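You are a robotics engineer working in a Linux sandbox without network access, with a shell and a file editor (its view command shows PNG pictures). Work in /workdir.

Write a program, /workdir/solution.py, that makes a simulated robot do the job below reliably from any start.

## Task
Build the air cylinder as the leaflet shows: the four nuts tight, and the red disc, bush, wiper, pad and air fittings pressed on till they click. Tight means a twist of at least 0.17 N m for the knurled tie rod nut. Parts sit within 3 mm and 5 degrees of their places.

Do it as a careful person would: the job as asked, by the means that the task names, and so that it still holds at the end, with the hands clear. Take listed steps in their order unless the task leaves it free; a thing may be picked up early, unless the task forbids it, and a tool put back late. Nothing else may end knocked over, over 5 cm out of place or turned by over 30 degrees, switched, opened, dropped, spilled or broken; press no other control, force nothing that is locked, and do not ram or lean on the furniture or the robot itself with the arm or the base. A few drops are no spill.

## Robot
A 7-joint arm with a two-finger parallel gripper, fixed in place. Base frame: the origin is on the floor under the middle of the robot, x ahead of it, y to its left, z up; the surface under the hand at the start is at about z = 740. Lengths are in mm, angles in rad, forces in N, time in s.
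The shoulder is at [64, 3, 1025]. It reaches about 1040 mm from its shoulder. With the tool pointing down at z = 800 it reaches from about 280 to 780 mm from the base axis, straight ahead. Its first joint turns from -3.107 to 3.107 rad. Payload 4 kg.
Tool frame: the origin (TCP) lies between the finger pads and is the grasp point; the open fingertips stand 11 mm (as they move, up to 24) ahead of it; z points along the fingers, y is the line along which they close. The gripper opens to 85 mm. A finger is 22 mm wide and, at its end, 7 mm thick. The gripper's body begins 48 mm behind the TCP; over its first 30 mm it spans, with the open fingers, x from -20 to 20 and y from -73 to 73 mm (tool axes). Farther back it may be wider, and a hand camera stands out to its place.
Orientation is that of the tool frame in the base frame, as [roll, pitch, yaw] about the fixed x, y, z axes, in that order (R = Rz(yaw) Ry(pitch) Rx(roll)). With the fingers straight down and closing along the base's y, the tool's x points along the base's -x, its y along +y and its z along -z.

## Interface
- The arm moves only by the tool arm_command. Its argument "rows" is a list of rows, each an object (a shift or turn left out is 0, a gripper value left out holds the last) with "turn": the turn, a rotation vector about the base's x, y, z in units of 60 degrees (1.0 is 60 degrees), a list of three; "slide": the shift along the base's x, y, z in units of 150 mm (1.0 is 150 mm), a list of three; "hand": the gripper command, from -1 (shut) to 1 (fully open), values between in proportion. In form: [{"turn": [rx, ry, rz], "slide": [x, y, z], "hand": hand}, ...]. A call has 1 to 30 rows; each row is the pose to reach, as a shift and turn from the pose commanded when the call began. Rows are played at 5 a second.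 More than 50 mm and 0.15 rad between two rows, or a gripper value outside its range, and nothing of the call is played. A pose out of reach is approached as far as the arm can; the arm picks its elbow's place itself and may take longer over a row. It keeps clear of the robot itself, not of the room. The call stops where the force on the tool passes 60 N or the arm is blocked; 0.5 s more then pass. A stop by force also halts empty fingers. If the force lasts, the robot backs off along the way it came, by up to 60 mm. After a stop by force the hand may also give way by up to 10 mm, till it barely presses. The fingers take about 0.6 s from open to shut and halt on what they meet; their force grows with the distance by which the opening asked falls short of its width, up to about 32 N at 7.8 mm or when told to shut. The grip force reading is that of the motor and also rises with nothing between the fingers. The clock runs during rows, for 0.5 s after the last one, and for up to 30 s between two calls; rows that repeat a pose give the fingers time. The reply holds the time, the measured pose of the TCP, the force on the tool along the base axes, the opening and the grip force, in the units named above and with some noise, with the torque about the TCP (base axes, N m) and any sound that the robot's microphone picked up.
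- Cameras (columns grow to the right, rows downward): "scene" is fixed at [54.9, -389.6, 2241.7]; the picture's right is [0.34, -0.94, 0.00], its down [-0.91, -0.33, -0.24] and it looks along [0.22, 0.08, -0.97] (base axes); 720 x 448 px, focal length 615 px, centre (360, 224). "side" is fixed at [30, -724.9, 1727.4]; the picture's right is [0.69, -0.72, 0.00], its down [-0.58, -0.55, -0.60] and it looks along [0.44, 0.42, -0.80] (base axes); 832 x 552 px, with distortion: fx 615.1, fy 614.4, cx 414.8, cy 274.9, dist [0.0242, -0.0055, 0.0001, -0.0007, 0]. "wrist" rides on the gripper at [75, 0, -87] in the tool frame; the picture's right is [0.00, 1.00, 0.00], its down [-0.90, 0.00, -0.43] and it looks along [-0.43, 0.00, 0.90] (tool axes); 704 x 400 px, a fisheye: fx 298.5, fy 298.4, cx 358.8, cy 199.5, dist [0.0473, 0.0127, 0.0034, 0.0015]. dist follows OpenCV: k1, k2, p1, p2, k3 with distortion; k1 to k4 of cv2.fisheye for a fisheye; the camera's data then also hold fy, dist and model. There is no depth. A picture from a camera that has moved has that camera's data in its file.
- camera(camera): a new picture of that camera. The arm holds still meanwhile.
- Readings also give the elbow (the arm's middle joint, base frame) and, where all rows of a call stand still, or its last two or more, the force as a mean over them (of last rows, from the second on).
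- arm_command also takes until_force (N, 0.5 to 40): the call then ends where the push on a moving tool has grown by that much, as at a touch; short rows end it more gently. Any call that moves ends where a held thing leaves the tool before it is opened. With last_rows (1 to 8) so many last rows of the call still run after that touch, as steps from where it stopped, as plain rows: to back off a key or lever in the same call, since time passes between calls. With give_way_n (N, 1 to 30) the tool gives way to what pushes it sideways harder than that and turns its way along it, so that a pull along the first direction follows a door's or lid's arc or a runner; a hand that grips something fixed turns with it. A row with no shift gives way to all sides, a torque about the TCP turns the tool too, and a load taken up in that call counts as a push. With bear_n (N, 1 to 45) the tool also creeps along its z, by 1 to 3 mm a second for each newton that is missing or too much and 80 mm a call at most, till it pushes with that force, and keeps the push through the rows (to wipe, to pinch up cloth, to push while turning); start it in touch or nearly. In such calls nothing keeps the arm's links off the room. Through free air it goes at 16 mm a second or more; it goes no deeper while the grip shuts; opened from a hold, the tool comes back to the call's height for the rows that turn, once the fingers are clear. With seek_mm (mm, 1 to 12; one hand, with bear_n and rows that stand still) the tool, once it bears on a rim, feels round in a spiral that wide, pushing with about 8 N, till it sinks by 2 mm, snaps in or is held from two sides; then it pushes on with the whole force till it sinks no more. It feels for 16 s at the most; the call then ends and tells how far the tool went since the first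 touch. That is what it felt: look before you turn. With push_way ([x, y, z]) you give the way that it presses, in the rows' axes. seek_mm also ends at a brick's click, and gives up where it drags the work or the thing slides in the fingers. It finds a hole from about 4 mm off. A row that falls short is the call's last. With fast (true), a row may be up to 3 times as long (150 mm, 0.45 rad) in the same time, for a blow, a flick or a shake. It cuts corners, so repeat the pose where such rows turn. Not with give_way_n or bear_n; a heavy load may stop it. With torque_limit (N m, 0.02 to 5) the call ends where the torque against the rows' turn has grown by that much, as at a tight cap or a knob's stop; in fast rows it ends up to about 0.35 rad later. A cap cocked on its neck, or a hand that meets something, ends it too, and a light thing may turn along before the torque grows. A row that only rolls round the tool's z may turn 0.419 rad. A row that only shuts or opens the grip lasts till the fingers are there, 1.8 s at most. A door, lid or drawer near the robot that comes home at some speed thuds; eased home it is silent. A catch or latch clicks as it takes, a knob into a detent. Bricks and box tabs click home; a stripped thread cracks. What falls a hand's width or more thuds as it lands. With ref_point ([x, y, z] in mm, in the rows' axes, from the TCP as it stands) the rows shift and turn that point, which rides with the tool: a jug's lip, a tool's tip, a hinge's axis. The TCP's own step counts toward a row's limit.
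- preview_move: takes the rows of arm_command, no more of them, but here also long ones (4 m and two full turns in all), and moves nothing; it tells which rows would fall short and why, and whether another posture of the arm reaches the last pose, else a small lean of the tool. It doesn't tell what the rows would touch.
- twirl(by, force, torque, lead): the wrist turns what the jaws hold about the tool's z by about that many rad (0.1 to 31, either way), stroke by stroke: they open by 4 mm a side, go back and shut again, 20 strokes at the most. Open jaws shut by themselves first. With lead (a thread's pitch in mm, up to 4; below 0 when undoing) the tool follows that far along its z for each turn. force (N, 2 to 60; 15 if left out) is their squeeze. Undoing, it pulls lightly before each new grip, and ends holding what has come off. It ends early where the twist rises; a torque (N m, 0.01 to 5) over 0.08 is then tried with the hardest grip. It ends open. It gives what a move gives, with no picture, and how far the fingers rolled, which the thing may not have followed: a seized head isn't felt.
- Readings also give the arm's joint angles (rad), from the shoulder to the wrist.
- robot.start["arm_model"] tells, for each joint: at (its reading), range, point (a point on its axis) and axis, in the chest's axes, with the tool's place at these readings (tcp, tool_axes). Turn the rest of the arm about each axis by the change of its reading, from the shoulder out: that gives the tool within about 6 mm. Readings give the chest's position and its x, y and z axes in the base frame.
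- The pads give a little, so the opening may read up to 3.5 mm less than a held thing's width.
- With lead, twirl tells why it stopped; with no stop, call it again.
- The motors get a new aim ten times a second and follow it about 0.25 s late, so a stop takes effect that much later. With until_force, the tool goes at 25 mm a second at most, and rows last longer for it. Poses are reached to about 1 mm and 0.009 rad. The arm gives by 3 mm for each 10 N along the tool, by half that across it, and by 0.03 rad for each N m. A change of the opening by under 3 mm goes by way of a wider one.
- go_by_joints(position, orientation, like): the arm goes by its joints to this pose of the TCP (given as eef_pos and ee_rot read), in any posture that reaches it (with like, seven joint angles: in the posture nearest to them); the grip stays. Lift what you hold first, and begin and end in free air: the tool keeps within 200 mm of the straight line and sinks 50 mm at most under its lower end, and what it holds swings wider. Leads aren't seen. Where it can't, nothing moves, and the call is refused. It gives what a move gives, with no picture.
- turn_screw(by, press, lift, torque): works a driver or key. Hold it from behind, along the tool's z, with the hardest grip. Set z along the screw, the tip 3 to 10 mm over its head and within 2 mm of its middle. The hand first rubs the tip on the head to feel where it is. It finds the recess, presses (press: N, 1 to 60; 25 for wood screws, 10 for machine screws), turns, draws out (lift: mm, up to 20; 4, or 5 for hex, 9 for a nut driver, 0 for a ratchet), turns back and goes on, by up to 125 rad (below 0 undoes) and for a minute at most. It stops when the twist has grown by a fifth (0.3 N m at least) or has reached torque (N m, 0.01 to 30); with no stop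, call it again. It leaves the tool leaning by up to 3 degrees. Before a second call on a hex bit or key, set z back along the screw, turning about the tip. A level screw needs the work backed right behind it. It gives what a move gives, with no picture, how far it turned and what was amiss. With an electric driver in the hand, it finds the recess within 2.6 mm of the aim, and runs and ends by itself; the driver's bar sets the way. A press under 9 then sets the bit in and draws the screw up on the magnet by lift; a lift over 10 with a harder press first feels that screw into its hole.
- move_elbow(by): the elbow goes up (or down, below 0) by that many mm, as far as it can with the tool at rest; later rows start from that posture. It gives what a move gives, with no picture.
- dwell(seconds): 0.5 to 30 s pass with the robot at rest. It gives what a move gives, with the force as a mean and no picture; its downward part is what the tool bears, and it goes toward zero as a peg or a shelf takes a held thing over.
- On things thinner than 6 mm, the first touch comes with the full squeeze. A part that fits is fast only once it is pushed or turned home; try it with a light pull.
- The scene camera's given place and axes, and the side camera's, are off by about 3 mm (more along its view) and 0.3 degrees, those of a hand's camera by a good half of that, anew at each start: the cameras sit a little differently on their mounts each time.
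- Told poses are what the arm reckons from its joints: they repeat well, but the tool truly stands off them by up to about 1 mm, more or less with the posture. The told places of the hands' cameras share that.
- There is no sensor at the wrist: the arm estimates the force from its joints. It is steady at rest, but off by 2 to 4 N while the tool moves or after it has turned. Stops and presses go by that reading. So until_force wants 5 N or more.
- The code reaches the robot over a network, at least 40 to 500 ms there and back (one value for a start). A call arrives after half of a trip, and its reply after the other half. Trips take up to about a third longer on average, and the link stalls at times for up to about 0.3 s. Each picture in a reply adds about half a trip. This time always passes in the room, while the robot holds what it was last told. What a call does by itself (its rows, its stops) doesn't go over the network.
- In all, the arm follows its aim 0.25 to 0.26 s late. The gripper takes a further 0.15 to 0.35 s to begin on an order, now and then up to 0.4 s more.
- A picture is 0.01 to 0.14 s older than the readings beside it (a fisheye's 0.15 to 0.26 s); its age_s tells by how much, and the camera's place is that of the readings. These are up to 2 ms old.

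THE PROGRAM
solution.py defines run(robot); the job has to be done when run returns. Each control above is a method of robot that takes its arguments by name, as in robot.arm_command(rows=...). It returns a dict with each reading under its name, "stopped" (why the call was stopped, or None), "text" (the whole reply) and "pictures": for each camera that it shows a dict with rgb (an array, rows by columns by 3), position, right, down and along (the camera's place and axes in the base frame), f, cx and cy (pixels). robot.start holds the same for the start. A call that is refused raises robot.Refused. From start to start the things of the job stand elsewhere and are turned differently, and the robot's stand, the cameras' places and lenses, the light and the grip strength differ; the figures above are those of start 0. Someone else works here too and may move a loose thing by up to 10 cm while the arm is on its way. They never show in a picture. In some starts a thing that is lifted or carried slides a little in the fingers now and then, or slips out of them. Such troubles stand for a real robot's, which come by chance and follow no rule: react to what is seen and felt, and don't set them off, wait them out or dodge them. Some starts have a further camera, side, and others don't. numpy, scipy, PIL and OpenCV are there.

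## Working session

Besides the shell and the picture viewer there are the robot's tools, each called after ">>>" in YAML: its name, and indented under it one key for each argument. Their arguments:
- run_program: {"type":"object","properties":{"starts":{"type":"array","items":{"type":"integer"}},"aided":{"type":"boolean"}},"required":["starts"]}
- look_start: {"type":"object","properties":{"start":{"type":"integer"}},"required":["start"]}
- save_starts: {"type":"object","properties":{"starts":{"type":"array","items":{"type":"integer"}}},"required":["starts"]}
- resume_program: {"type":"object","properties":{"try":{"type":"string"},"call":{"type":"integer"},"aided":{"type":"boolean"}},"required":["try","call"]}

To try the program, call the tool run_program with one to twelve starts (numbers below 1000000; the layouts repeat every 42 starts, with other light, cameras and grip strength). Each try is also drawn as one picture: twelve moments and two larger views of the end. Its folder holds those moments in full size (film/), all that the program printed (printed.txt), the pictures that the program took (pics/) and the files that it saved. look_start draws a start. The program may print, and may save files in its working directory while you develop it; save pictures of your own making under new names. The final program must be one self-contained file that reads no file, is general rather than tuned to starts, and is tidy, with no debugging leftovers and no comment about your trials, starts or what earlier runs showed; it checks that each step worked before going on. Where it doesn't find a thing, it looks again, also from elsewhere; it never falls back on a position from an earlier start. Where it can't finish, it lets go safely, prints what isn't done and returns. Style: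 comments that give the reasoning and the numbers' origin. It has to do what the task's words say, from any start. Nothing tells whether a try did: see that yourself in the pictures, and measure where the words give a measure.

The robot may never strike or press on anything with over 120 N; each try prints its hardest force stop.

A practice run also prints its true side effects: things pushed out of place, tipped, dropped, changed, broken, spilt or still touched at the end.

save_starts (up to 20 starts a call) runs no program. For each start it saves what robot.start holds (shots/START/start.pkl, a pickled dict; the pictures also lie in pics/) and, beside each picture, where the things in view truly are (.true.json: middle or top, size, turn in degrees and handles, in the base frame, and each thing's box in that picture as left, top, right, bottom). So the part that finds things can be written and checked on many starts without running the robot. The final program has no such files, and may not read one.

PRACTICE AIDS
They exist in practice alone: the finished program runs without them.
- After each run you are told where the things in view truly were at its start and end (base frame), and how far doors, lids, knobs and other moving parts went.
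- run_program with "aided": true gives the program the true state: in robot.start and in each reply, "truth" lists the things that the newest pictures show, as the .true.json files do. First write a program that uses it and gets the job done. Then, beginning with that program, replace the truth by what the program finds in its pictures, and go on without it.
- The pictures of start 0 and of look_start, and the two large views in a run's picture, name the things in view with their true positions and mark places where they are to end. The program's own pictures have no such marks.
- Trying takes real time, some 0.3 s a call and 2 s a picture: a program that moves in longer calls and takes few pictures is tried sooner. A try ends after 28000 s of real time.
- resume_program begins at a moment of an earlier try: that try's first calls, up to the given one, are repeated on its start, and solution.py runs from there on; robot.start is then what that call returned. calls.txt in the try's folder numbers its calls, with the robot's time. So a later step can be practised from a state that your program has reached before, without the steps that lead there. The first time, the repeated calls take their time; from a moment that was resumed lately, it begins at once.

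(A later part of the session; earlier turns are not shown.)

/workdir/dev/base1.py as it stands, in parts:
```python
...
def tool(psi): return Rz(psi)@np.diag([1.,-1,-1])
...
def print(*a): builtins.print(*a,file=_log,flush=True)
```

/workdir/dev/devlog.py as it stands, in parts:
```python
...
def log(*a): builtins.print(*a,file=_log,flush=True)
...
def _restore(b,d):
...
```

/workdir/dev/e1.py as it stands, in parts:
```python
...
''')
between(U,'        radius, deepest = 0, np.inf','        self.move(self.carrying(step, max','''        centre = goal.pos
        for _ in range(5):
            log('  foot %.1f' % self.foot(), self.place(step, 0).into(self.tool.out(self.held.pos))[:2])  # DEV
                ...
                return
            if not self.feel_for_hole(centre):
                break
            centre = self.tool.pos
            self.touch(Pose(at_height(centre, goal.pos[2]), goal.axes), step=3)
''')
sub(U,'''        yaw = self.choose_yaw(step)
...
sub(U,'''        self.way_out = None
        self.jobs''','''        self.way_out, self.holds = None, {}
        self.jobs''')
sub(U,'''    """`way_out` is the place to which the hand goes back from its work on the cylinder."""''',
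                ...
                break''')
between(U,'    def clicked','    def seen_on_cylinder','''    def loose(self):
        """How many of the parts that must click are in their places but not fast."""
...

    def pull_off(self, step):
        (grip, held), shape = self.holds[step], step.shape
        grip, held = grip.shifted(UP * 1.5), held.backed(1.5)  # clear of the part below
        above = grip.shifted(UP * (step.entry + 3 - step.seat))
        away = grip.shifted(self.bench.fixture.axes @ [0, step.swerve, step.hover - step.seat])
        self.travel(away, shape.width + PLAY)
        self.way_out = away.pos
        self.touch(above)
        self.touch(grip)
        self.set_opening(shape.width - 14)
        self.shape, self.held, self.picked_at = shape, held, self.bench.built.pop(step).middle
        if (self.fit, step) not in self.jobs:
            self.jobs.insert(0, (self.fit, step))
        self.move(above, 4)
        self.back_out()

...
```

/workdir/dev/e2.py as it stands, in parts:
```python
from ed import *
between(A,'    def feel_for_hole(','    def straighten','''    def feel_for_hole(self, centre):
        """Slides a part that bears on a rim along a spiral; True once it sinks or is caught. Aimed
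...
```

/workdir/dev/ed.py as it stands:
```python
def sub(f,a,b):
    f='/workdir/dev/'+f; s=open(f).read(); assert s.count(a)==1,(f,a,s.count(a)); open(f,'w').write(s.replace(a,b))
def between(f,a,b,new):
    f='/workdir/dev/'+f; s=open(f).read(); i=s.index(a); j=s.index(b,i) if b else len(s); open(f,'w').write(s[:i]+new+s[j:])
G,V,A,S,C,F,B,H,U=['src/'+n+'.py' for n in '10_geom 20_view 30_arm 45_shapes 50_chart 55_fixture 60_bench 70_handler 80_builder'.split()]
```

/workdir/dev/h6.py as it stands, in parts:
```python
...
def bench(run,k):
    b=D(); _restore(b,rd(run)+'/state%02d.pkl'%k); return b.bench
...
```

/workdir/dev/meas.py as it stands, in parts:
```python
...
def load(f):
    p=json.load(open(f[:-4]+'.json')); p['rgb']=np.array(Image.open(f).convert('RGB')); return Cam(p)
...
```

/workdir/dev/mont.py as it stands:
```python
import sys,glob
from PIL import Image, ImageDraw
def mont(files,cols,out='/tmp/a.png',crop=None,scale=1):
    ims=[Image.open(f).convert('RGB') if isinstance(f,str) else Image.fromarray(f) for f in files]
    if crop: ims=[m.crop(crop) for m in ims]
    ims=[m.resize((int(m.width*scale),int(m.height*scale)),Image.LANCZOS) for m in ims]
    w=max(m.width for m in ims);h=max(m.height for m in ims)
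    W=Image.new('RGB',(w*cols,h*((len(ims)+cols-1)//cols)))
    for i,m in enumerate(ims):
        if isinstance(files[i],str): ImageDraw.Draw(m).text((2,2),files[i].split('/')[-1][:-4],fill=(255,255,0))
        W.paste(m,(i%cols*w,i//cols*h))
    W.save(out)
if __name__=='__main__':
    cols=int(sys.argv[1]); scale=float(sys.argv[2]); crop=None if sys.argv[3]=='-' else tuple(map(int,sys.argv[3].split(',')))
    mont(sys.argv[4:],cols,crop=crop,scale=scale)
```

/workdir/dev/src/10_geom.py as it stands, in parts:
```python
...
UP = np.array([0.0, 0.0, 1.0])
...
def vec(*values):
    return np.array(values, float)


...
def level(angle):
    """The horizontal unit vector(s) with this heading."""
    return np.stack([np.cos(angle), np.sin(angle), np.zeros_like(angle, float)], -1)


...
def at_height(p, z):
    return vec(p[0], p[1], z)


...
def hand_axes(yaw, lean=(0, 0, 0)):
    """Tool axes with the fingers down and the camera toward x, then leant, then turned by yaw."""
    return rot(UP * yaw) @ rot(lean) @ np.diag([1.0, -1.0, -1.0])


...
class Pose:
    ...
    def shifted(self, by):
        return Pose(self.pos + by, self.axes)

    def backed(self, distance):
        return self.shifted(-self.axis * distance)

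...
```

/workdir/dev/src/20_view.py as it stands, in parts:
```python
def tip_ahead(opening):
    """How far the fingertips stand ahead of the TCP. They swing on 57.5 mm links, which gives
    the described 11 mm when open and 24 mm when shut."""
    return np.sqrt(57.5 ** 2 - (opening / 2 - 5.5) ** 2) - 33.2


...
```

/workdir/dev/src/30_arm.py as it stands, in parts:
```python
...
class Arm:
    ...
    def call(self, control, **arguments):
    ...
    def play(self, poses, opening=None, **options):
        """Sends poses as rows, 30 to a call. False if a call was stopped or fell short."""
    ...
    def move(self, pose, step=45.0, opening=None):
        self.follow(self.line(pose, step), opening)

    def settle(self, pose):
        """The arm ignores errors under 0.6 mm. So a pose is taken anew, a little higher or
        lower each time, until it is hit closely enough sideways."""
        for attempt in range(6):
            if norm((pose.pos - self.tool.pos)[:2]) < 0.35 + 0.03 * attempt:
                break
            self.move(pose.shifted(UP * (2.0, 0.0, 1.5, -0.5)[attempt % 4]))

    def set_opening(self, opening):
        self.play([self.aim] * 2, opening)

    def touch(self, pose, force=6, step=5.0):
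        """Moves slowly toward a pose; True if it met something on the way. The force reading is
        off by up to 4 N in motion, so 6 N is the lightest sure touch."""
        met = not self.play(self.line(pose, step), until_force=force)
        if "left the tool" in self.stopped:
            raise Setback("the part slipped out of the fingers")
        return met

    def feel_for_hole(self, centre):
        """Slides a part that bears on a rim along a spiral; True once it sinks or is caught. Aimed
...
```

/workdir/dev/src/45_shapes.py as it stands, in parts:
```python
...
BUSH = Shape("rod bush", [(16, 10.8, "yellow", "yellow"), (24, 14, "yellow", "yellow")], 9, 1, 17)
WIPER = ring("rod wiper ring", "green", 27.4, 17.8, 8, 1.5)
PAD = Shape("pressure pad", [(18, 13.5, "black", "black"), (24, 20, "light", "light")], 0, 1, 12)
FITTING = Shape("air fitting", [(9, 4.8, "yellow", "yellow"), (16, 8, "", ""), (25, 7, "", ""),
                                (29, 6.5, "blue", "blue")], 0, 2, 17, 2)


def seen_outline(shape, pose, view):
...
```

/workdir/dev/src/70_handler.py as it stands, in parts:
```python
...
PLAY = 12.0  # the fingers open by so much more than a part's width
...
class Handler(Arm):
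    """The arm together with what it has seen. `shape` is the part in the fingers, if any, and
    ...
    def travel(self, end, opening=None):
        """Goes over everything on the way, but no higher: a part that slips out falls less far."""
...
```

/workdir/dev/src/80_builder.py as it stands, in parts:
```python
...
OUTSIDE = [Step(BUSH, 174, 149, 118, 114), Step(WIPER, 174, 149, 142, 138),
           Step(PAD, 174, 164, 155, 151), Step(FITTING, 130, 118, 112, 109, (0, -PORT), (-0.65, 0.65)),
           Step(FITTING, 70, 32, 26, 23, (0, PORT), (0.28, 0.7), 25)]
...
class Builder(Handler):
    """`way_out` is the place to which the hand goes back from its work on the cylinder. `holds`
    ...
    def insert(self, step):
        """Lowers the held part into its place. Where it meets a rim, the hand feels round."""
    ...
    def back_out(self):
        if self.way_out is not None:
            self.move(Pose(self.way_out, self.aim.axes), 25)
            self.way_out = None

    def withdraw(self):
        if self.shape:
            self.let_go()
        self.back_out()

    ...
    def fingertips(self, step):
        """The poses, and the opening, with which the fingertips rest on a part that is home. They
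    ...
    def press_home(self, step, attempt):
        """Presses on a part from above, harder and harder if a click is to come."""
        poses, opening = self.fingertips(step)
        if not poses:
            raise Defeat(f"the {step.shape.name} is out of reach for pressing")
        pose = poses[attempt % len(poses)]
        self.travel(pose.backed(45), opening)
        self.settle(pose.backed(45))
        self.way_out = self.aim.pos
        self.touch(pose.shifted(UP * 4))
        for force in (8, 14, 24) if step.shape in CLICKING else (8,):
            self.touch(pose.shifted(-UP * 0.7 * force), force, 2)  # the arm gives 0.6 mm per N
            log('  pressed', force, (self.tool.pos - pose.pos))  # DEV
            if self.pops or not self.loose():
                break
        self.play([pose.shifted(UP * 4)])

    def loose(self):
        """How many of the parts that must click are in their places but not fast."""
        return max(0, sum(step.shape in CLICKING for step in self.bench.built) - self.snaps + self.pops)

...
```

>>> resume_program:
  try: "runs/030_start23"
  call: 424
  aided: true

```text
start 23: the program ran to its end; ended at 2769 s after 920 calls; force stops 0; side effects: none; picture: runs/035_start23/film.png
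truly, at the start (base frame, mm): barrel seal middle [630.0, 41.0, 742.0], turned -103.0 degrees; piston rod middle [402.0, -276.0, 808.0], turned 46.0 degrees; piston seal middle [587.0, 155.0, 751.0], turned -87.0 degrees; sensor ring middle [663.0, 186.0, 743.0], turned -79.0 degrees; cushion ring middle [467.0, 167.0, 751.0], turned -59.0 degrees; cylinder barrel middle [384.0, -1.0, 772.0], turned -32.0 degrees; cylinder head middle [546.0, -447.0, 758.0], turned 88.0 degrees; retaining disc middle [474.0, 82.0, 752.0], turned -86.0 degrees; knurled tie rod nut middle [531.0, -228.0, 751.0], turned 156.0 degrees; knurled tie rod nut middle [318.0, -188.0, 751.0], turned 149.0 degrees; knurled tie rod nut middle [630.0, -202.0, 751.0], turned 75.0 degrees; knurled tie rod nut middle [599.0, -300.0, 751.0], turned 30.0 degrees; rod bush middle [378.0, -410.0, 752.0], turned 165.0 degrees; rod wiper ring middle [414.0, 251.0, 744.0], turned -101.0 degrees; pressure pad middle [356.0, 112.0, 752.0], turned -161.0 degrees; air fitting middle [628.0, -65.0, 747.0], turned 171.0 degrees
truly, at the end (base frame, mm): barrel seal middle [510.0, -100.0, 774.0], turned -133.0 degrees; piston rod middle [510.0, -100.0, 835.0], turned 78.0 degrees; cylinder barrel middle [510.0, -100.0, 808.0], turned -34.0 degrees; cylinder head middle [510.0, -115.0, 852.0], turned -91.0 degrees; knurled tie rod nut middle [540.0, -70.0, 869.0], turned 118.0 degrees; knurled tie rod nut middle [540.0, -130.0, 869.0], turned 142.0 degrees; knurled tie rod nut middle [480.0, -130.0, 869.0], turned 80.0 degrees; knurled tie rod nut middle [480.0, -70.0, 869.0], turned 25.0 degrees; rod bush middle [510.0, -100.0, 866.0], turned 170.0 degrees; rod wiper ring middle [510.0, -100.0, 882.0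], turned -105.0 degrees; pressure pad middle [573.0, -279.0, 752.0], turned -160.0 degrees; air fitting middle [628.0, -65.0, 747.0], turned 171.0 degrees; air fitting middle [646.0, -404.0, 755.0], turned -126.0 degrees; air cylinder leaflet middle [804.0, -96.0, 873.0], turned -84.0 degrees
Stopped: the rod wiper ring does not go home.
Not done: fit rod wiper ring (1), fit pressure pad (1), fit air fitting (2).
```

```bash
cd /workdir/dev; cat /tmp/det.txt; W=130 ./lk 035 | head -70
```

```text
0 (4+21s) 17 
2 (3+12s) 17 
3 (4+29s) 17 
4 (3+14s) 17 piston rod e=[ 0.6 -2.9  0.8] tilt 99/99 s=0.49
5 (3+13s) 17 
7 (3+14s) 17 barrel seal e=[ 3.9 -2.3  1. ] tilt 0/7 s=0.75
10 (3+16s) 17 
11 (3+20s) 17 piston rod e=[-2.1  0.7  0.8] tilt 99/99 s=0.49; tie rod nut e=[0.  3.2 1. ] tilt 90/0 s=0.56
13 (3+14s) 17 
14 (3+17s) 17 
23 (4+26s) 17 
31 (4+27s) 17 
JOB 20 fit rod bush after call 0 real 0
 hold rod bush | [-0.3 0.2 0.1] 0.00 s=0.75 | [-0.2 0.3 0.5] 0.00 s=0.57 | [-2.2 0.6 2.7] -0.00 s=0.54 
 foot 119.2 [-0.32 0.79]
 #17 5 until=8 [510.8, -99.7, 902.2] y1.57 l-0.00 0.00 o 20.8 0.1 el -20 t 1109.8 FORCE ['heard: snap']
 pressed 8 [ 0.65 -0.01 0.21]
JOB 21 fit rod wiper ring after call 19 real 25
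 hold rod wiper ring | [-0.7 -0.1 -0. ] -0.00 s=0.45 | [0. 0.1 2. ] -0.00 s=0.22 | [-5. -0.1 5.9] -0.37 s=0.31 
 foot 148.8 [0.39 0.57]
 foot 148.0 [0.12 0.62]
 foot 141.6 [1.2 0.86]
 #65 2 [508.9, -98.9, 905.8] y1.57 l0.01 -0.01 o 27.2 30.8 el -37 t 1175.1 ['heard: pop']
NOTE wiggled -5 1
SETBACK a part keeps springing loose
 hold rod bush | [-0.3 -0.7 0. ] 0.00 s=0.72 | [-0.1 -0.2 1.1] 0.00 s=0.40 | [-2.4 -1. 2.8] -0.01 s=0.51 
 foot 117.4 [0.16 0.32]
 #103 5 until=8 [510.5, -100.0, 902.2] y1.58 l-0.00 0.00 o 20.8 0.2 el -42 t 1241.9 FORCE ['heard: snap']
 pressed 8 [ 0.35 -0.31 0.21]
JOB 21 fit rod wiper ring after call 105 real 156
 hold rod wiper ring | [-1.4 0.1 -0. ] 0.00 s=0.40 | [0. 0.1 2.6] -0.00 s=0.12 | [-6. 0. 4.8] -0.44 s=0.31 
 foot 142.3 [0.35 0.82]
 #126 5 until=8 [510.3, -99.6, 910.1] y1.57 l0.00 -0.00 o 21.2 0.0 el -46 t 1281.2 FORCE ['heard: snap']
 pressed 8 [0.15 0.09 0.11]
JOB 22 fit pressure pad after call 128 real 187
 hold pressure pad | [ 0.2 -0.1 0.1] 0.00 s=0.79 | [-0. -0. 0.6] 0.00 s=0.66 | [-1.9 0.3 2.4] -0.03 s=0.47 
 foot 162.5 [-0.41 -0.64]
 #148 1 [512.3, -99.7, 937.5] y1.57 l0.01 0.00 o 39.5 30.9 el -57 t 1315.0 ['heard: pop']
 foot 162.6 [ 0.24 -0.17]
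 foot 155.9 [ 0.24 -0.84]
NOTE wiggled 1 1
SETBACK a part keeps springing loose
 hold rod wiper ring | [-0. -0.7 0. ] 0.00 s=0.59 | [-0.1 -0.7 0.2] 0.00 s=0.48 | [-1.3 -0.7 1.6] 0.02 s=0.31 
 foot 141.9 [-0.1 0.21]
 pressed 8 [ 0.35 -0.71 -0.39]
 pressed 14 [ 0.35 -0.41 -0.39]
 pressed 24 [ 0.45 -0.61 -0.39]
 seen rod wiper ring 1 [0. 0.13 1.71] tilt 0.3 s 0.68
 pressed 8 [0.25 0.29 0.21]
 pressed 14 [0.25 0.29 0.01]
 pressed 24 [0.35 0.49 0.21]
 seen rod wiper ring 1 [-0.37 0.11 0.4 ] tilt 0.2 s 0.65
 pressed 8 [-0.25 0.49 0.01]
 pressed 14 [0.75 0.19 0.11]
 pressed 24 [-0.55 0.09 -0.09]
 seen rod wiper ring 1 [ 0.05 -0.07 1.5 ] tilt 0.0 s 0.62
 pressed 8 [-0.15 0.39 0.11]
 pressed 14 [ 0.15 -0.01 0.51]
 pressed 24 [0.25 0.29 0.21]
 seen rod wiper ring 1 [-0.02 0.06 1.79] tilt 0.1 s 0.55
 pressed 8 [0.45 0.69 0.11]
 pressed 14 [0.45 0.69 0.11]
 pressed 24 [0.55 0.39 0.11]
 seen rod wiper ring 1 [-0.03 0.02 1.32] tilt 0.1 s 0.62
 pressed 8 [-0.25 -0.01 0.11]
 pressed 14 [-0.05 -0.11 0.11]
 pressed 24 [-0.05 -0.01 0.11]
 seen rod wiper ring 1 [0.11 0.02 2.29] tilt 0.3 s 0.78
 pressed 8 [0.75 0.19 0.21]
 pressed 14 [0.55 0.09 0.21]
 pressed 24 [0.85 0.09 0.21]
 seen rod wiper ring 1 [-0.01 -0.22 1.57] tilt 0.1 s 0.60
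 pressed 8 [-0.85 0.29 0.21]
 pressed 14 [-0.65 0.09 0.21]
 pressed 24 [-0.65 0.09 0.21]
 seen rod wiper ring 1 [-0.23 -0.06 0.26] tilt 0.3 s 0.69
 pressed 8 [ 0.05 -0.11 0.01]
 pressed 14 [-0.05 -0.11 -0.09]
 pressed 24 [-0.35 -0.11 0.01]
SETBACK the rod wiper ring does not go home
 seen rod wiper ring 1 [-0.46 -0.07 0.54] tilt 0.1 s 0.75
 pressed 8 [ 0.05 -0.11 0.11]
```

```bash
cd /workdir/dev; F=1 W=150 ./lf 035_start23 '#140 ' '#215 ' | sed -e 's/ y1.5. l[-0-9. ]* F/ F/' -e 's/ t [0-9.]*//'; F=1 W=150 ./lf 035_start23 '#66 ' '#90 ' | sed -e 's/ y1.5. l[-0-9. ]* F/ F/' -e 's/ t [0-9.]*//'
```

```text
 #140 5 until=6 [511.7, -99.1, 937.6] F [-4.0, 0.6, 0.3] o 39.5 31.3 stopped in row 5: FORCE 
 foot 162.5 [-0.41 -0.64]
 #141 1 [511.8, -99.1, 937.7] F [-5.3, 1.0, 3.5] o 39.5 30.6 
 #142 1 [512.0, -99.1, 937.6] F [-7.1, 1.5, 4.1] o 39.5 30.7 
 #143 1 [512.0, -99.0, 937.7] F [-6.9, 0.3, 4.4] o 39.5 31.1 
 #144 1 [512.0, -99.0, 937.6] F [-6.2, 1.7, 4.2] o 39.5 30.7 
 #145 1 [511.9, -99.1, 937.6] F [-5.5, 2.5, 4.0] o 39.5 30.9 
 #146 1 [511.8, -99.2, 937.5] F [-5.7, 2.5, 3.7] o 39.5 30.9 
 #147 1 [511.8, -99.4, 937.5] F [-6.9, 3.7, 3.9] o 39.5 30.7 
 #148 1 [512.3, -99.7, 937.5] F [-6.7, 2.5, 3.7] o 39.5 30.9 ['heard: pop']
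 #149 1 [512.3, -99.5, 937.5] F [-6.9, 0.5, 3.4] o 39.5 30.7 
 #150 1 [512.3, -99.3, 937.5] F [-5.3, -0.7, 3.2] o 39.5 31.0 
 #151 1 [512.0, -99.1, 937.5] F [-3.5, -1.4, 2.7] o 39.5 30.8 
 #152 1 [511.9, -99.0, 937.4] F [-3.7, -1.4, 2.8] o 39.5 31.1 
 #153 1 [511.7, -99.1, 937.3] F [-2.6, -0.5, 3.0] o 39.5 31.0 
 #154 1 [511.6, -99.4, 937.2] F [-2.0, 0.9, 2.7] o 39.5 31.4 
 #155 1 [511.6, -99.6, 937.2] F [-3.2, 1.9, 3.3] o 39.5 30.8 
 #156 1 [511.7, -99.7, 937.1] F [-4.2, 2.4, 3.2] o 39.5 30.4 
 #157 1 [511.7, -99.8, 937.1] F [-4.1, 2.5, 3.1] o 39.5 30.1 
 #158 1 [512.0, -99.8, 937.2] F [-6.7, 2.1, 3.5] o 39.5 30.3 
 #159 1 [512.1, -99.6, 937.2] F [-6.8, 2.0, 3.5] o 39.5 31.2 
 #160 1 [512.4, -99.8, 937.5] F [-2.9, 0.3, 1.0] o 39.5 31.2 
 #161 3 until=6 [512.1, -99.7, 937.7] F [0.4, 1.4, 0.3] o 39.5 30.4 stopped in row 3: FORCE 
 foot 162.6 [ 0.24 -0.17]
 #162 1 [512.3, -99.7, 937.6] F [-2.4, 2.1, 5.1] o 39.5 30.6 
 #163 1 [512.3, -99.6, 937.5] F [-2.6, 2.1, 5.2] o 39.5 31.2 
 #164 1 [512.3, -99.4, 937.4] F [-2.7, 1.1, 3.6] o 39.5 30.5 
 #165 1 [512.0, -99.3, 937.3] F [-0.7, 1.2, 2.5] o 39.5 30.8 
 #166 1 [511.9, -99.3, 937.2] F [-1.4, 0.9, 2.5] o 39.5 30.4 
 #167 1 [511.9, -99.7, 937.1] F [-1.9, 2.5, 2.7] o 39.5 31.1 
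 #168 1 [511.9, -99.9, 937.1] F [-3.0, 3.3, 3.5] o 39.5 30.6 
 #169 1 [512.0, -99.8, 937.1] F [-4.6, 2.2, 4.4] o 39.5 31.0 
 #170 1 [512.2, -99.6, 937.0] F [-5.6, 1.4, 4.1] o 39.5 30.8 
 #171 1 [512.2, -99.4, 937.0] F [-5.5, 1.6, 4.0] o 39.5 30.9 
 #172 1 [512.1, -99.2, 937.0] F [-4.6, 0.8, 3.5] o 39.5 31.1 
 #173 1 [512.0, -98.7, 937.2] F [-2.9, 0.2, 3.0] o 39.5 30.3 
 #174 1 [511.7, -98.8, 937.0] F [-1.9, 1.1, 2.1] o 39.5 30.7 
 #175 1 [511.2, -99.6, 934.5] F [-0.1, 2.1, -1.0] o 39.5 31.1 
 #176 1 [511.3, -99.7, 934.6] F [-1.5, 2.1, -0.4] o 39.5 31.1 
 #177 2 until=6 [511.5, -99.7, 931.0] F [-3.3, 1.6, 2.4] o 39.5 30.9 
 foot 155.9 [ 0.24 -0.84]
 #178 2 [511.7, -99.7, 930.6] F [-4.5, 1.8, 1.8] o 39.5 30.9 
NOTE wiggled 1 1
 #179 2 [511.6, -99.6, 930.5] F [-3.4, 1.7, 1.5] o 39.5 30.8 
 #180 2 [512.3, -99.9, 930.7] F [1.3, -0.3, 0.4] o 50.0 0.1 
 #181 2 [510.5, -99.2, 948.7] F [-0.6, 0.8, -0.6] o 50.0 0.1 
 #182 4 [511.9, -100.1, 950.7] F [-0.3, -0.3, 0.6] o 52.5 0.2 
 #183 2 until=6 [511.3, -99.5, 943.4] F [0.6, -0.6, -1.3] o 52.5 0.1 
 #184 4 until=6 [511.5, -99.7, 927.6] F [-1.1, 0.6, 2.1] o 52.5 0.0 
 #185 2 [511.4, -99.7, 928.1] F [-2.0, 0.5, 2.4] o 40.0 30.8 
 #186 6 [511.9, -99.8, 943.5] F [-0.8, 1.1, 0.6] o 40.0 30.8 
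 #187 2 [511.9, -99.8, 950.7] F [-0.9, 1.2, 1.7] o 40.0 30.4 
 #188 11 [572.6, -279.6, 811.3] F [-0.3, 0.5, 0.9] o 40.0 30.6 
 #189 9 until=6 [573.1, -279.0, 775.8] F [-0.6, 0.1, -0.2] o 40.0 30.4 stopped in row 9: FORCE 
 #190 2 [573.2, -279.0, 775.8] F [-0.7, 0.0, 0.1] o 50.5 0.0 
 #191 3 [572.9, -279.1, 802.5] F [-0.5, -0.7, 0.3] o 50.5 0.0 
 #192 10 [509.3, -97.8, 940.0] F [0.6, 0.3, -0.8] o 39.2 0.0 
 #193 5 until=6 [509.9, -98.0, 917.4] F [-1.1, 0.5, 0.9] o 39.2 0.1 
 #194 3 until=6 [509.7, -98.2, 903.7] F [0.2, -0.7, 0.1] o 39.2 0.1 
 #195 2 [509.8, -98.2, 904.1] F [0.6, -1.3, 0.9] o 27.5 30.9 
 #196 5 [509.7, -98.2, 917.2] F [1.7, -0.9, -1.9] o 27.5 30.9 
 #197 2 [510.1, -98.2, 939.9] F [-0.1, -0.6, -0.2] o 27.5 31.3 
SETBACK a part keeps springing loose
 #198 2 [510.1, -98.2, 939.7] F [0.4, -0.6, -0.5] o 27.5 30.7 
 #199 4 [508.1, -98.3, 939.6] F [1.1, -0.4, 0.0] o 27.5 31.2 
 TRUTH [508.0, -99.0, 918.0] fix [-2.1 0.7] foot 174.0 tilt 0 yaw -100.0
 hold rod wiper ring | [-0. -0.7 0. ] 0.00 s=0.59 | [-0.1 -0.7 0.2] 0.00 s=0.48 | [-1.3 -0.7 1.6] 0.02 s=0.31 
 #201 2 [509.7, -98.6, 936.9] F [0.8, -0.5, -0.9] o 27.5 31.0 
 #202 4 until=6 [510.2, -98.8, 917.2] F [0.2, 0.3, 2.0] o 27.5 30.5 
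 #203 2 [510.2, -98.9, 920.2] F [-0.1, 1.2, 0.3] o 27.5 29.9 
 #204 2 [509.8, -98.9, 917.8] F [0.0, 1.8, 1.7] o 27.5 30.9 
 #205 4 until=6 [510.0, -98.9, 907.6] F [-0.3, 0.5, -0.7] o 27.2 31.4 
 foot 141.9 [-0.1 0.21]
 #206 2 [510.0, -98.9, 907.6] F [-0.3, -0.5, -0.1] o 37.2 0.2 
 #207 3 [508.6, -98.2, 939.8] F [-0.7, -1.7, 0.0] o 37.2 0.2 
 #208 3 [510.1, -99.8, 955.4] F [0.0, -0.6, 0.5] o 21.2 0.1 
 #209 9 until=6 [510.2, -99.9, 913.9] F [0.5, -0.1, -1.4] o 21.2 0.1 
 #210 5 until=8 [510.5, -100.4, 909.6] F [-1.4, -0.1, 2.8] o 21.5 0.3 stopped in row 5: FORCE 
 pressed 8 [ 0.35 -0.71 -0.39]
 #211 5 until=14 [510.5, -100.1, 909.6] F [-0.5, -0.1, 0.7] o 21.2 0.4 stopped in row 5: FORCE 
 pressed 14 [ 0.35 -0.41 -0.39]
 #212 9 until=24 [510.6, -100.3, 909.6] F [-0.9, 0.3, 0.8] o 21.5 0.2 stopped in row 9: FORCE 
 pressed 24 [ 0.45 -0.61 -0.39]
 #213 1 [510.0, -98.0, 913.0] F [1.5, 1.1, -1.3] o 21.2 0.1 
 #214 3 [510.5, -98.7, 955.3] F [0.1, 0.9, 1.0] o 21.2 0.0 
 #66 2 [510.5, -98.5, 905.8] F [-1.6, -1.3, 0.0] o 27.2 30.8 
 #67 2 [510.4, -98.5, 905.8] F [-2.3, -0.5, 0.0] o 37.2 0.0 
 #68 3 [510.2, -99.6, 938.4] F [-0.3, -0.6, -0.3] o 37.2 0.0 
 #69 3 [510.3, -98.4, 940.4] F [0.1, -1.2, -0.1] o 39.2 0.1 
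 #70 5 until=6 [510.5, -97.9, 917.7] F [0.4, 0.4, 0.0] o 39.2 0.0 
 #71 3 until=6 [510.3, -98.3, 904.0] F [-1.3, -0.7, -0.2] o 39.2 0.1 
 #72 2 [510.4, -98.4, 904.4] F [-0.7, -0.6, -0.1] o 27.2 30.7 
 #73 5 [510.2, -98.5, 917.9] F [-0.1, -0.5, -1.2] o 27.2 30.8 
 #74 2 [510.7, -98.4, 940.6] F [0.6, 0.8, -0.2] o 27.2 30.5 
 #75 11 [568.9, -257.9, 801.1] F [-1.2, -0.7, -0.5] o 27.2 30.4 
 #76 9 until=6 [569.7, -257.4, 765.4] F [0.8, 1.7, 0.2] o 27.2 31.2 stopped in row 9: FORCE 
 #77 2 [569.7, -257.4, 765.4] F [0.6, 1.6, 0.2] o 37.2 0.1 
 #78 2 [569.1, -257.5, 787.8] F [0.4, 1.1, -0.1] o 37.2 0.2 
 #79 9 [509.8, -99.4, 956.0] F [0.9, 0.1, -0.3] o 40.5 0.0 
 #80 5 until=6 [510.4, -101.5, 933.9] F [-1.2, 1.8, 0.6] o 40.5 0.2 
 #81 8 until=6 [510.4, -100.8, 896.0] F [1.4, -0.2, -0.8] o 40.5 0.2 
 #82 2 [510.3, -100.9, 896.2] F [1.5, -1.2, 0.2] o 27.5 30.9 
 #83 11 [510.3, -101.1, 934.4] F [0.4, 0.4, -0.8] o 27.5 30.7 
 #84 2 [510.4, -100.6, 956.8] F [0.4, 1.2, -1.0] o 27.5 30.7 
SETBACK a part keeps springing loose
 #85 2 [510.2, -100.6, 956.5] F [1.0, 0.9, -1.7] o 27.5 31.1 
 #86 4 [508.7, -100.9, 956.8] F [0.2, -0.8, -1.6] o 27.5 30.8 
 TRUTH [509.0, -100.0, 926.0] fix [-1.1 -0.3] foot 174.0 tilt 0 yaw 173.0
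 hold rod bush | [-0.3 -0.7 0. ] 0.00 s=0.72 | [-0.1 -0.2 1.1] 0.00 s=0.40 | [-2.4 -1. 2.8] -0.01 s=0.51 
 #88 2 [509.5, -101.0, 953.6] F [0.2, -0.5, -0.8] o 27.5 31.4 
 #89 4 until=6 [509.7, -101.0, 934.2] F [-0.7, 0.5, -0.6] o 27.5 31.2 
 #90 2 [509.6, -101.0, 936.2] F [-1.6, 0.7, -1.0] o 27.5 30.5 
```

```bash
cd /workdir/runs/035_start23; python - <<'E'
import pickle,glob
for f in sorted(glob.glob('p0[12]*.pkl'))[:12]:
    p=pickle.load(open(f,'rb')); print(f,[(t['name'][-6:],t['centre']) for t in p['truth'] if 'bush' in t['name'] or 'wiper' in t['name'] or 'n rod' in t['name']])
E
grep -n "" calls.txt | sed -n '620,632p' | cut -c1-150; cd /workdir/dev; python mont.py 2 1 - ../runs/035_start23/p0200.png ../runs/035_start23/p0136.png
```

```text
p0107.pkl [('d bush', [510.0, -100.0, 866.0]), ('r ring', [570.0, -259.0, 744.0])]
p0109.pkl [('d bush', [510.0, -100.0, 866.0]), ('r ring', [570.0, -259.0, 744.0])]
p0114.pkl [('on rod', [510.0, -100.0, 835.0]), ('d bush', [510.0, -100.0, 866.0]), ('r ring', [510.0, -100.0, 918.0])]
p0130.pkl [('on rod', [510.0, -100.0, 835.0]), ('d bush', [510.0, -100.0, 866.0]), ('r ring', [510.0, -100.0, 882.0])]
p0132.pkl [('d bush', [510.0, -100.0, 866.0]), ('r ring', [510.0, -100.0, 882.0])]
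p0137.pkl [('on rod', [510.0, -100.0, 835.0]), ('d bush', [510.0, -100.0, 866.0]), ('r ring', [510.0, -100.0, 882.0])]
p0200.pkl [('on rod', [510.0, -100.0, 835.0]), ('d bush', [508.0, -99.0, 902.0]), ('r ring', [508.0, -99.0, 918.0])]
p0215.pkl [('on rod', [510.0, -100.0, 835.0]), ('d bush', [510.0, -100.0, 866.0]), ('r ring', [510.0, -100.0, 882.0])]
p0226.pkl [('on rod', [510.0, -100.0, 835.0]), ('d bush', [510.0, -100.0, 866.0]), ('r ring', [510.0, -100.0, 882.0])]
p0234.pkl [('on rod', [510.0, -100.0, 835.0]), ('d bush', [510.0, -100.0, 866.0]), ('r ring', [510.0, -100.0, 882.0])]
p0243.pkl [('on rod', [510.0, -100.0, 835.0]), ('d bush', [510.0, -100.0, 866.0]), ('r ring', [510.0, -100.0, 882.0])]
p0253.pkl [('on rod', [510.0, -100.0, 835.0]), ('d bush', [510.0, -100.0, 866.0]), ('r ring', [510.0, -100.0, 882.0])]
620:620 1381.5 s arm_command
621:621 1382.8 s arm_command
622:622 1384.1 s arm_command
623:623 1385.8 s arm_command
624:624 1386.2 s camera
625:625 1387.9 s arm_command
626:626 1389.6 s arm_command
627:627 1390.8 s arm_command
628:628 1392.1 s arm_command
629:629 1393.8 s arm_command
630:630 1395.4 s arm_command
631:631 1396.9 s arm_command
632:632 1398.4 s arm_commandTraceback (most recent call last):
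  File "/workdir/dev/mont.py", line 15, in <module>
    mont(sys.argv[4:],cols,crop=crop,scale=scale)
    ~~~~^^^^^^^^^^^^^^^^^^^^^^^^^^^^^^^^^^^^^^^^^
  File "/workdir/dev/mont.py", line 4, in mont
    ims=[Image.open(f).convert('RGB') if isinstance(f,str) else Image.fromarray(f) for f in files]
         ~~~~~~~~~~^^^
    fp = builtins.open(filename, "rb")
FileNotFoundError: [Errno 2] No such file or directory: '../runs/035_start23/p0136.png'
```

```bash
cd /workdir/dev; cat > x8.py <<'E'
def run(robot):
    B=Builder(robot); _restore(B,'/workdir/runs/035_start23/state22.pkl'); s=OUTSIDE[0]; CUR[0]=s
    def T(tag):
        r=B.call('camera',camera='wrist')
        log('NOTE',tag,B.snaps,B.pops,[(t['name'],t['centre'][2]) for t in r['truth'] if 'bush' in t['name'] or 'wiper' in t['name']])
    T('start')
    p=B.bench.fixture*Pose(UP*(s.seat+s.shape.tips+tip_ahead(28)+1.5),hand_axes(np.pi/2))
    B.travel(p.backed(40),40); B.settle(p.backed(40)); B.touch(p); B.set_opening(14); T('gripped')
    B.touch(p.backed(-6),8,2); T('pushed')
    if B.snaps<4:
        B.move(p.backed(45),10); T('lifted'); B.move(p.backed(20),10); B.settle(p.backed(20)); B.touch(p.backed(3),6,3); T('lowered'); B.touch(p.backed(-8),12,2); T('pushed')
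    B.set_opening(40); B.move(p.backed(40)); T('end')
E
./mk x8.py
```

```text
(no output)
```

>>> resume_program:
  try: "runs/035_start23"
  call: 631
  aided: true

```text
start 23: the program ran to its end; ended at 1410 s after 10 calls; force stops 0; side effects: none; picture: runs/036_start23/film.png
truly, at the start (base frame, mm): barrel seal middle [630.0, 41.0, 742.0], turned -103.0 degrees; piston rod middle [402.0, -276.0, 808.0], turned 46.0 degrees; piston seal middle [587.0, 155.0, 751.0], turned -87.0 degrees; sensor ring middle [663.0, 186.0, 743.0], turned -79.0 degrees; cushion ring middle [467.0, 167.0, 751.0], turned -59.0 degrees; cylinder barrel middle [384.0, -1.0, 772.0], turned -32.0 degrees; cylinder head middle [546.0, -447.0, 758.0], turned 88.0 degrees; retaining disc middle [474.0, 82.0, 752.0], turned -86.0 degrees; knurled tie rod nut middle [531.0, -228.0, 751.0], turned 156.0 degrees; knurled tie rod nut middle [318.0, -188.0, 751.0], turned 149.0 degrees; knurled tie rod nut middle [630.0, -202.0, 751.0], turned 75.0 degrees; knurled tie rod nut middle [599.0, -300.0, 751.0], turned 30.0 degrees; rod bush middle [378.0, -410.0, 752.0], turned 165.0 degrees; rod wiper ring middle [414.0, 251.0, 744.0], turned -101.0 degrees; pressure pad middle [356.0, 112.0, 752.0], turned -161.0 degrees; air fitting middle [628.0, -65.0, 747.0], turned 171.0 degrees
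truly, at the end (base frame, mm): barrel seal middle [510.0, -100.0, 774.0], turned -133.0 degrees; piston rod middle [510.0, -100.0, 835.0], turned 78.0 degrees; cylinder barrel middle [510.0, -99.0, 808.0], turned -34.0 degrees; cylinder head middle [510.0, -115.0, 852.0], turned -91.0 degrees; knurled tie rod nut middle [540.0, -70.0, 869.0], turned 117.0 degrees; knurled tie rod nut middle [540.0, -130.0, 869.0], turned 142.0 degrees; knurled tie rod nut middle [480.0, -130.0, 869.0], turned 80.0 degrees; knurled tie rod nut middle [480.0, -70.0, 869.0], turned 25.0 degrees; rod bush middle [510.0, -100.0, 866.0], turned 170.0 degrees; rod wiper ring middle [510.0, -100.0, 882.0], turned -103.0 degrees; pressure pad middle [573.0, -279.0, 752.0], turned -160.0 degrees; air fitting middle [628.0, -65.0, 747.0], turned 171.0 degrees; air fitting middle [646.0, -404.0, 755.0], turned -126.0 degrees; air cylinder leaflet middle [804.0, -96.0, 873.0], turned -84.0 degrees
```

```bash
cd /workdir/dev; F=1 W=150 ./lf 036_start23 'NOTE start' 'NOTE end' | grep -v TRUTH
```

```text
NOTE start 3 0 [('rod bush', 867.0), ('rod wiper ring', 883.0)]
 #2 3 [509.9, -99.9, 935.6] y1.57 l-0.00 0.01 F [-0.6, 0.1, -0.1] o 40.5 0.0 t 1399.0 
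 #3 8 until=6 [510.1, -99.9, 896.1] y1.57 l-0.00 -0.00 F [1.1, -0.1, 0.2] o 40.5 0.0 t 1401.4 
 #4 2 [510.4, -100.0, 896.4] y1.57 l0.00 -0.01 F [0.7, 0.1, 1.2] o 27.5 30.7 t 1403.1 
NOTE gripped 3 0 [('rod bush', 867.0), ('rod wiper ring', 883.0)]
 #6 4 until=8 [510.1, -99.8, 895.2] y1.57 l0.00 -0.01 F [0.0, -0.7, -0.4] o 27.5 31.3 t 1405.6 stopped in row 4: FORCE ['heard: snap']
NOTE pushed 4 0 [('rod bush', 866.0), ('rod wiper ring', 882.0)]
 #8 2 [510.2, -99.8, 895.2] y1.57 l0.00 -0.01 F [-0.3, -0.7, -0.8] o 40.5 0.1 t 1408.4 
 #9 2 [510.0, -98.6, 936.3] y1.57 l-0.01 -0.00 F [-0.2, -0.3, -1.0] o 40.5 0.1 t 1409.7 
NOTE end 4 0 [('rod bush', 866.0), ('rod wiper ring', 882.0)]
```

```bash
cd /workdir/dev
cat > e3.py <<'E'
from ed import *
between(A,'    def feel_for_hole(','    def straighten','''    def feel_for_hole(self, axes):
        """Dabs a part that has met a rim down on spots round about; True once it sinks. Rims are
        chamfered, so the search starts afresh round each spot that is deeper. Aimed 3 mm too
        deep, the arm pushes with 5 N. Sliding, or more force, would wrench the rod sideways,
        and some 7 N at its end spring the bush."""
        best, misses = Pose(self.tool.pos, axes), 0
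        for count in range(60):
            misses += 1
            spot = best.shifted(0.6 * misses ** 0.5 * level(2.4 * count))  # a sunflower's pattern
            lifted = Pose(at_height(self.tool.pos, spot.pos[2] + 2.5), axes)
            free = self.play([lifted] + [spot.shifted(UP * z) for z in (2.5, 1, -3, -3)])
            deeper = best.pos[2] - self.tool.pos[2]
            if deeper > 1.8 or not free:
                return True
            if deeper > 0.25:
                best, misses = Pose(self.tool.pos, axes), 0
        return False

''')
sub(U,'''        centre = goal.pos
''','')
sub(U,'''            if not self.feel_for_hole(centre):
                break
            centre = self.tool.pos
            self.touch(Pose(at_height(centre, goal.pos[2]), goal.axes), step=3)
''','''            if not self.feel_for_hole(goal.axes):
                break
            self.touch(Pose(at_height(self.tool.pos, goal.pos[2]), goal.axes), step=3)
''')
between(U,'    def pull_off(','    def seen_on_cylinder','''    def grip_again(self, step):
        grip, held = self.holds[step]
        away = grip.shifted(self.bench.fixture.axes @ [0, step.swerve, step.hover - step.seat])
        self.travel(away, step.shape.width + PLAY)
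        self.way_out = away.pos
        self.touch(grip.shifted(UP * 15))
        self.settle(grip.shifted(UP * 15))
        self.touch(grip.shifted(UP * 1.5))  # clear of the part below
        self.set_opening(step.shape.width - 14)
        self.shape, self.held, self.picked_at = step.shape, held.backed(1.5), grip.pos

    def pull_off(self, step):
        self.grip_again(step)
        del self.bench.built[step]
        self.pulled_off.add(step)
        if (self.fit, step) not in self.jobs:
            self.jobs.insert(0, (self.fit, step))
        self.move(self.aim.shifted(UP * (step.entry + 3 - step.seat)), 4)
        self.back_out()

''')
sub(U,'''        self.way_out, self.holds = None, {}
''','''        self.way_out, self.holds, self.pulled_off = None, {}, set()
''')
sub(U,'''        poses, opening = self.fingertips(step)
''','''        if step.shape is WIPER and step in self.pulled_off:
            # A loose bush may hang on the wiper, and it clicks only if it is pushed itself.
            self.pulled_off.remove(step)
            self.grip_again(OUTSIDE[0])
            self.touch(self.aim.shifted(-6 * UP), 8, 2)
            self.withdraw()
            if self.pops or not self.loose():
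                return
        poses, opening = self.fingertips(step)
''')
E
python e3.py
cat > x7.py <<'E'
_ch=Handler.check_hold; OFFS=[(1.5,1,0),(-1.5,1,0),(0,1.3,0),(0,0,0),(1.2,-1,0),(0,-1,0),(1,1.5,0)]*3
def _c(s): _ch(s); s.held=s.held.shifted(vec(*OFFS.pop(0)))
Handler.check_hold=_c
_i=Builder.insert; DONE=set()
def _in(s,step):
    _i(s,step)
    if step.shape in (PAD,) and step not in DONE:
        DONE.add(step); p=s.tool
        for d in (1,-1,2,-2,3,-3,4,-4,5,-5,6,-6,7,-7):
            if s.pops: break
            s.play([p.shifted(vec(d,0,0))]*2)
        log('NOTE wiggled',d,s.pops); s.play([p]*2)
Builder.insert=_in
Builder.get_bearings=lambda B:_restore(B,'/workdir/runs/030_start23/state20.pkl')
E
./mk x7.py
```

```text
(no output)
```

>>> resume_program:
  try: "runs/030_start23"
  call: 424
  aided: true

```text
start 23: the program ran to its end; ended at 1503 s after 220 calls; force stops 0; side effects: none; picture: runs/037_start23/film.png
truly, at the start (base frame, mm): barrel seal middle [630.0, 41.0, 742.0], turned -103.0 degrees; piston rod middle [402.0, -276.0, 808.0], turned 46.0 degrees; piston seal middle [587.0, 155.0, 751.0], turned -87.0 degrees; sensor ring middle [663.0, 186.0, 743.0], turned -79.0 degrees; cushion ring middle [467.0, 167.0, 751.0], turned -59.0 degrees; cylinder barrel middle [384.0, -1.0, 772.0], turned -32.0 degrees; cylinder head middle [546.0, -447.0, 758.0], turned 88.0 degrees; retaining disc middle [474.0, 82.0, 752.0], turned -86.0 degrees; knurled tie rod nut middle [531.0, -228.0, 751.0], turned 156.0 degrees; knurled tie rod nut middle [318.0, -188.0, 751.0], turned 149.0 degrees; knurled tie rod nut middle [630.0, -202.0, 751.0], turned 75.0 degrees; knurled tie rod nut middle [599.0, -300.0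, 751.0], turned 30.0 degrees; rod bush middle [378.0, -410.0, 752.0], turned 165.0 degrees; rod wiper ring middle [414.0, 251.0, 744.0], turned -101.0 degrees; pressure pad middle [356.0, 112.0, 752.0], turned -161.0 degrees; air fitting middle [628.0, -65.0, 747.0], turned 171.0 degrees
truly, at the end (base frame, mm): barrel seal middle [510.0, -100.0, 774.0], turned -133.0 degrees; cylinder barrel middle [510.0, -99.0, 808.0], turned -34.0 degrees; cylinder head middle [510.0, -115.0, 852.0], turned -91.0 degrees; knurled tie rod nut middle [540.0, -70.0, 869.0], turned 117.0 degrees; knurled tie rod nut middle [540.0, -130.0, 869.0], turned 142.0 degrees; knurled tie rod nut middle [480.0, -130.0, 869.0], turned 80.0 degrees; knurled tie rod nut middle [480.0, -70.0, 869.0], turned 25.0 degrees; rod bush middle [510.0, -100.0, 866.0], turned 173.0 degrees; rod wiper ring middle [510.0, -100.0, 882.0], turned -102.0 degrees; pressure pad middle [510.0, -100.0, 903.0], turned -163.0 degrees; air fitting middle [510.0, -42.0, 778.0], turned -95.0 degrees; air fitting middle [509.0, -158.0, 863.0], turned -125.0 degrees; air cylinder leaflet middle [804.0, -96.0, 873.0], turned -84.0 degrees
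```

```bash
cd /workdir/dev; awk '/ 5  \[/{n++} /  foot /{printf "(%d pecks)", n; n=0} {print}' ../runs/037_start23/log.txt | grep -E "JOB|SETB|foot [0-9.]* \[|heard|NOTE|HELD|leant" | sed -e 's/.*heard/heard/' | cut -c1-140
```

```text
JOB 20 fit rod bush after call 0 real 0
HELD rod bush [ 0.25  0.   40.5 ] pitch 0.002
(0 pecks)  foot 118.7 [-0.76  0.75]
heard: snap']
JOB 21 fit rod wiper ring after call 24 real 30
HELD rod wiper ring [ 0.52 -0.   24.2 ] pitch -0.000
(0 pecks)  foot 148.2 [ 0.73 -0.07]
(3 pecks)  foot 142.2 [1.64 0.87]
heard: snap']
JOB 22 fit pressure pad after call 54 real 68
HELD pressure pad [-0.12  0.   34.61] pitch 0.002
(0 pecks)  foot 155.4 [0.23 0.62]
heard: pop']
NOTE wiggled -5 1
SETBACK a part keeps springing loose
(1 pecks)  foot 141.2 [0.09 0.45]
heard: snap']
JOB 22 fit pressure pad after call 119 real 154
HELD pressure pad [ 0.06 -0.   34.39] pitch -0.002
(0 pecks)  foot 163.7 [0.41 0.32]
(2 pecks)  foot 155.0 [-1.48 -1.03]
heard: snap']
JOB 23 fit air fitting after call 143 real 183
HELD air fitting [ 0.31  0.   41.7 ] pitch -0.002
(0 pecks)  foot 118.0 [0.17 0.41]
(15 pecks)  foot 111.9 [-0.15 -1.39]
heard: snap']
JOB 24 fit air fitting after call 180 real 241
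HELD air fitting [-24.17  -0.    16.23] pitch -1.728
HELD air fitting [ 3.85 -0.   36.31] pitch 0.577
  hold air fitting | [ 0.3 -0.   0.1] -0.00 s=0.38 | [ 1.1 -0.2  0.6] -0.00 s=0.37 | [-2.9 -0.3  3.1] -0.18 s=0.57 NOTENOTE
(0 pecks)  foot 26.5 [0.23 0.91]
heard: snap']
```

```bash
cd /workdir/dev
python - <<'E'
from ed import *
sub(S,'''(29, 6.5, "blue", "blue")], 0, 2, 17, 2)
''','''(29, 6.5, "blue", "blue")], 0, 2, 17, 2)
FITTING.balance = 15  # its upper end is light, so it lies level on its hexagon
''')
E
./mk
```

```text
(no output)
```

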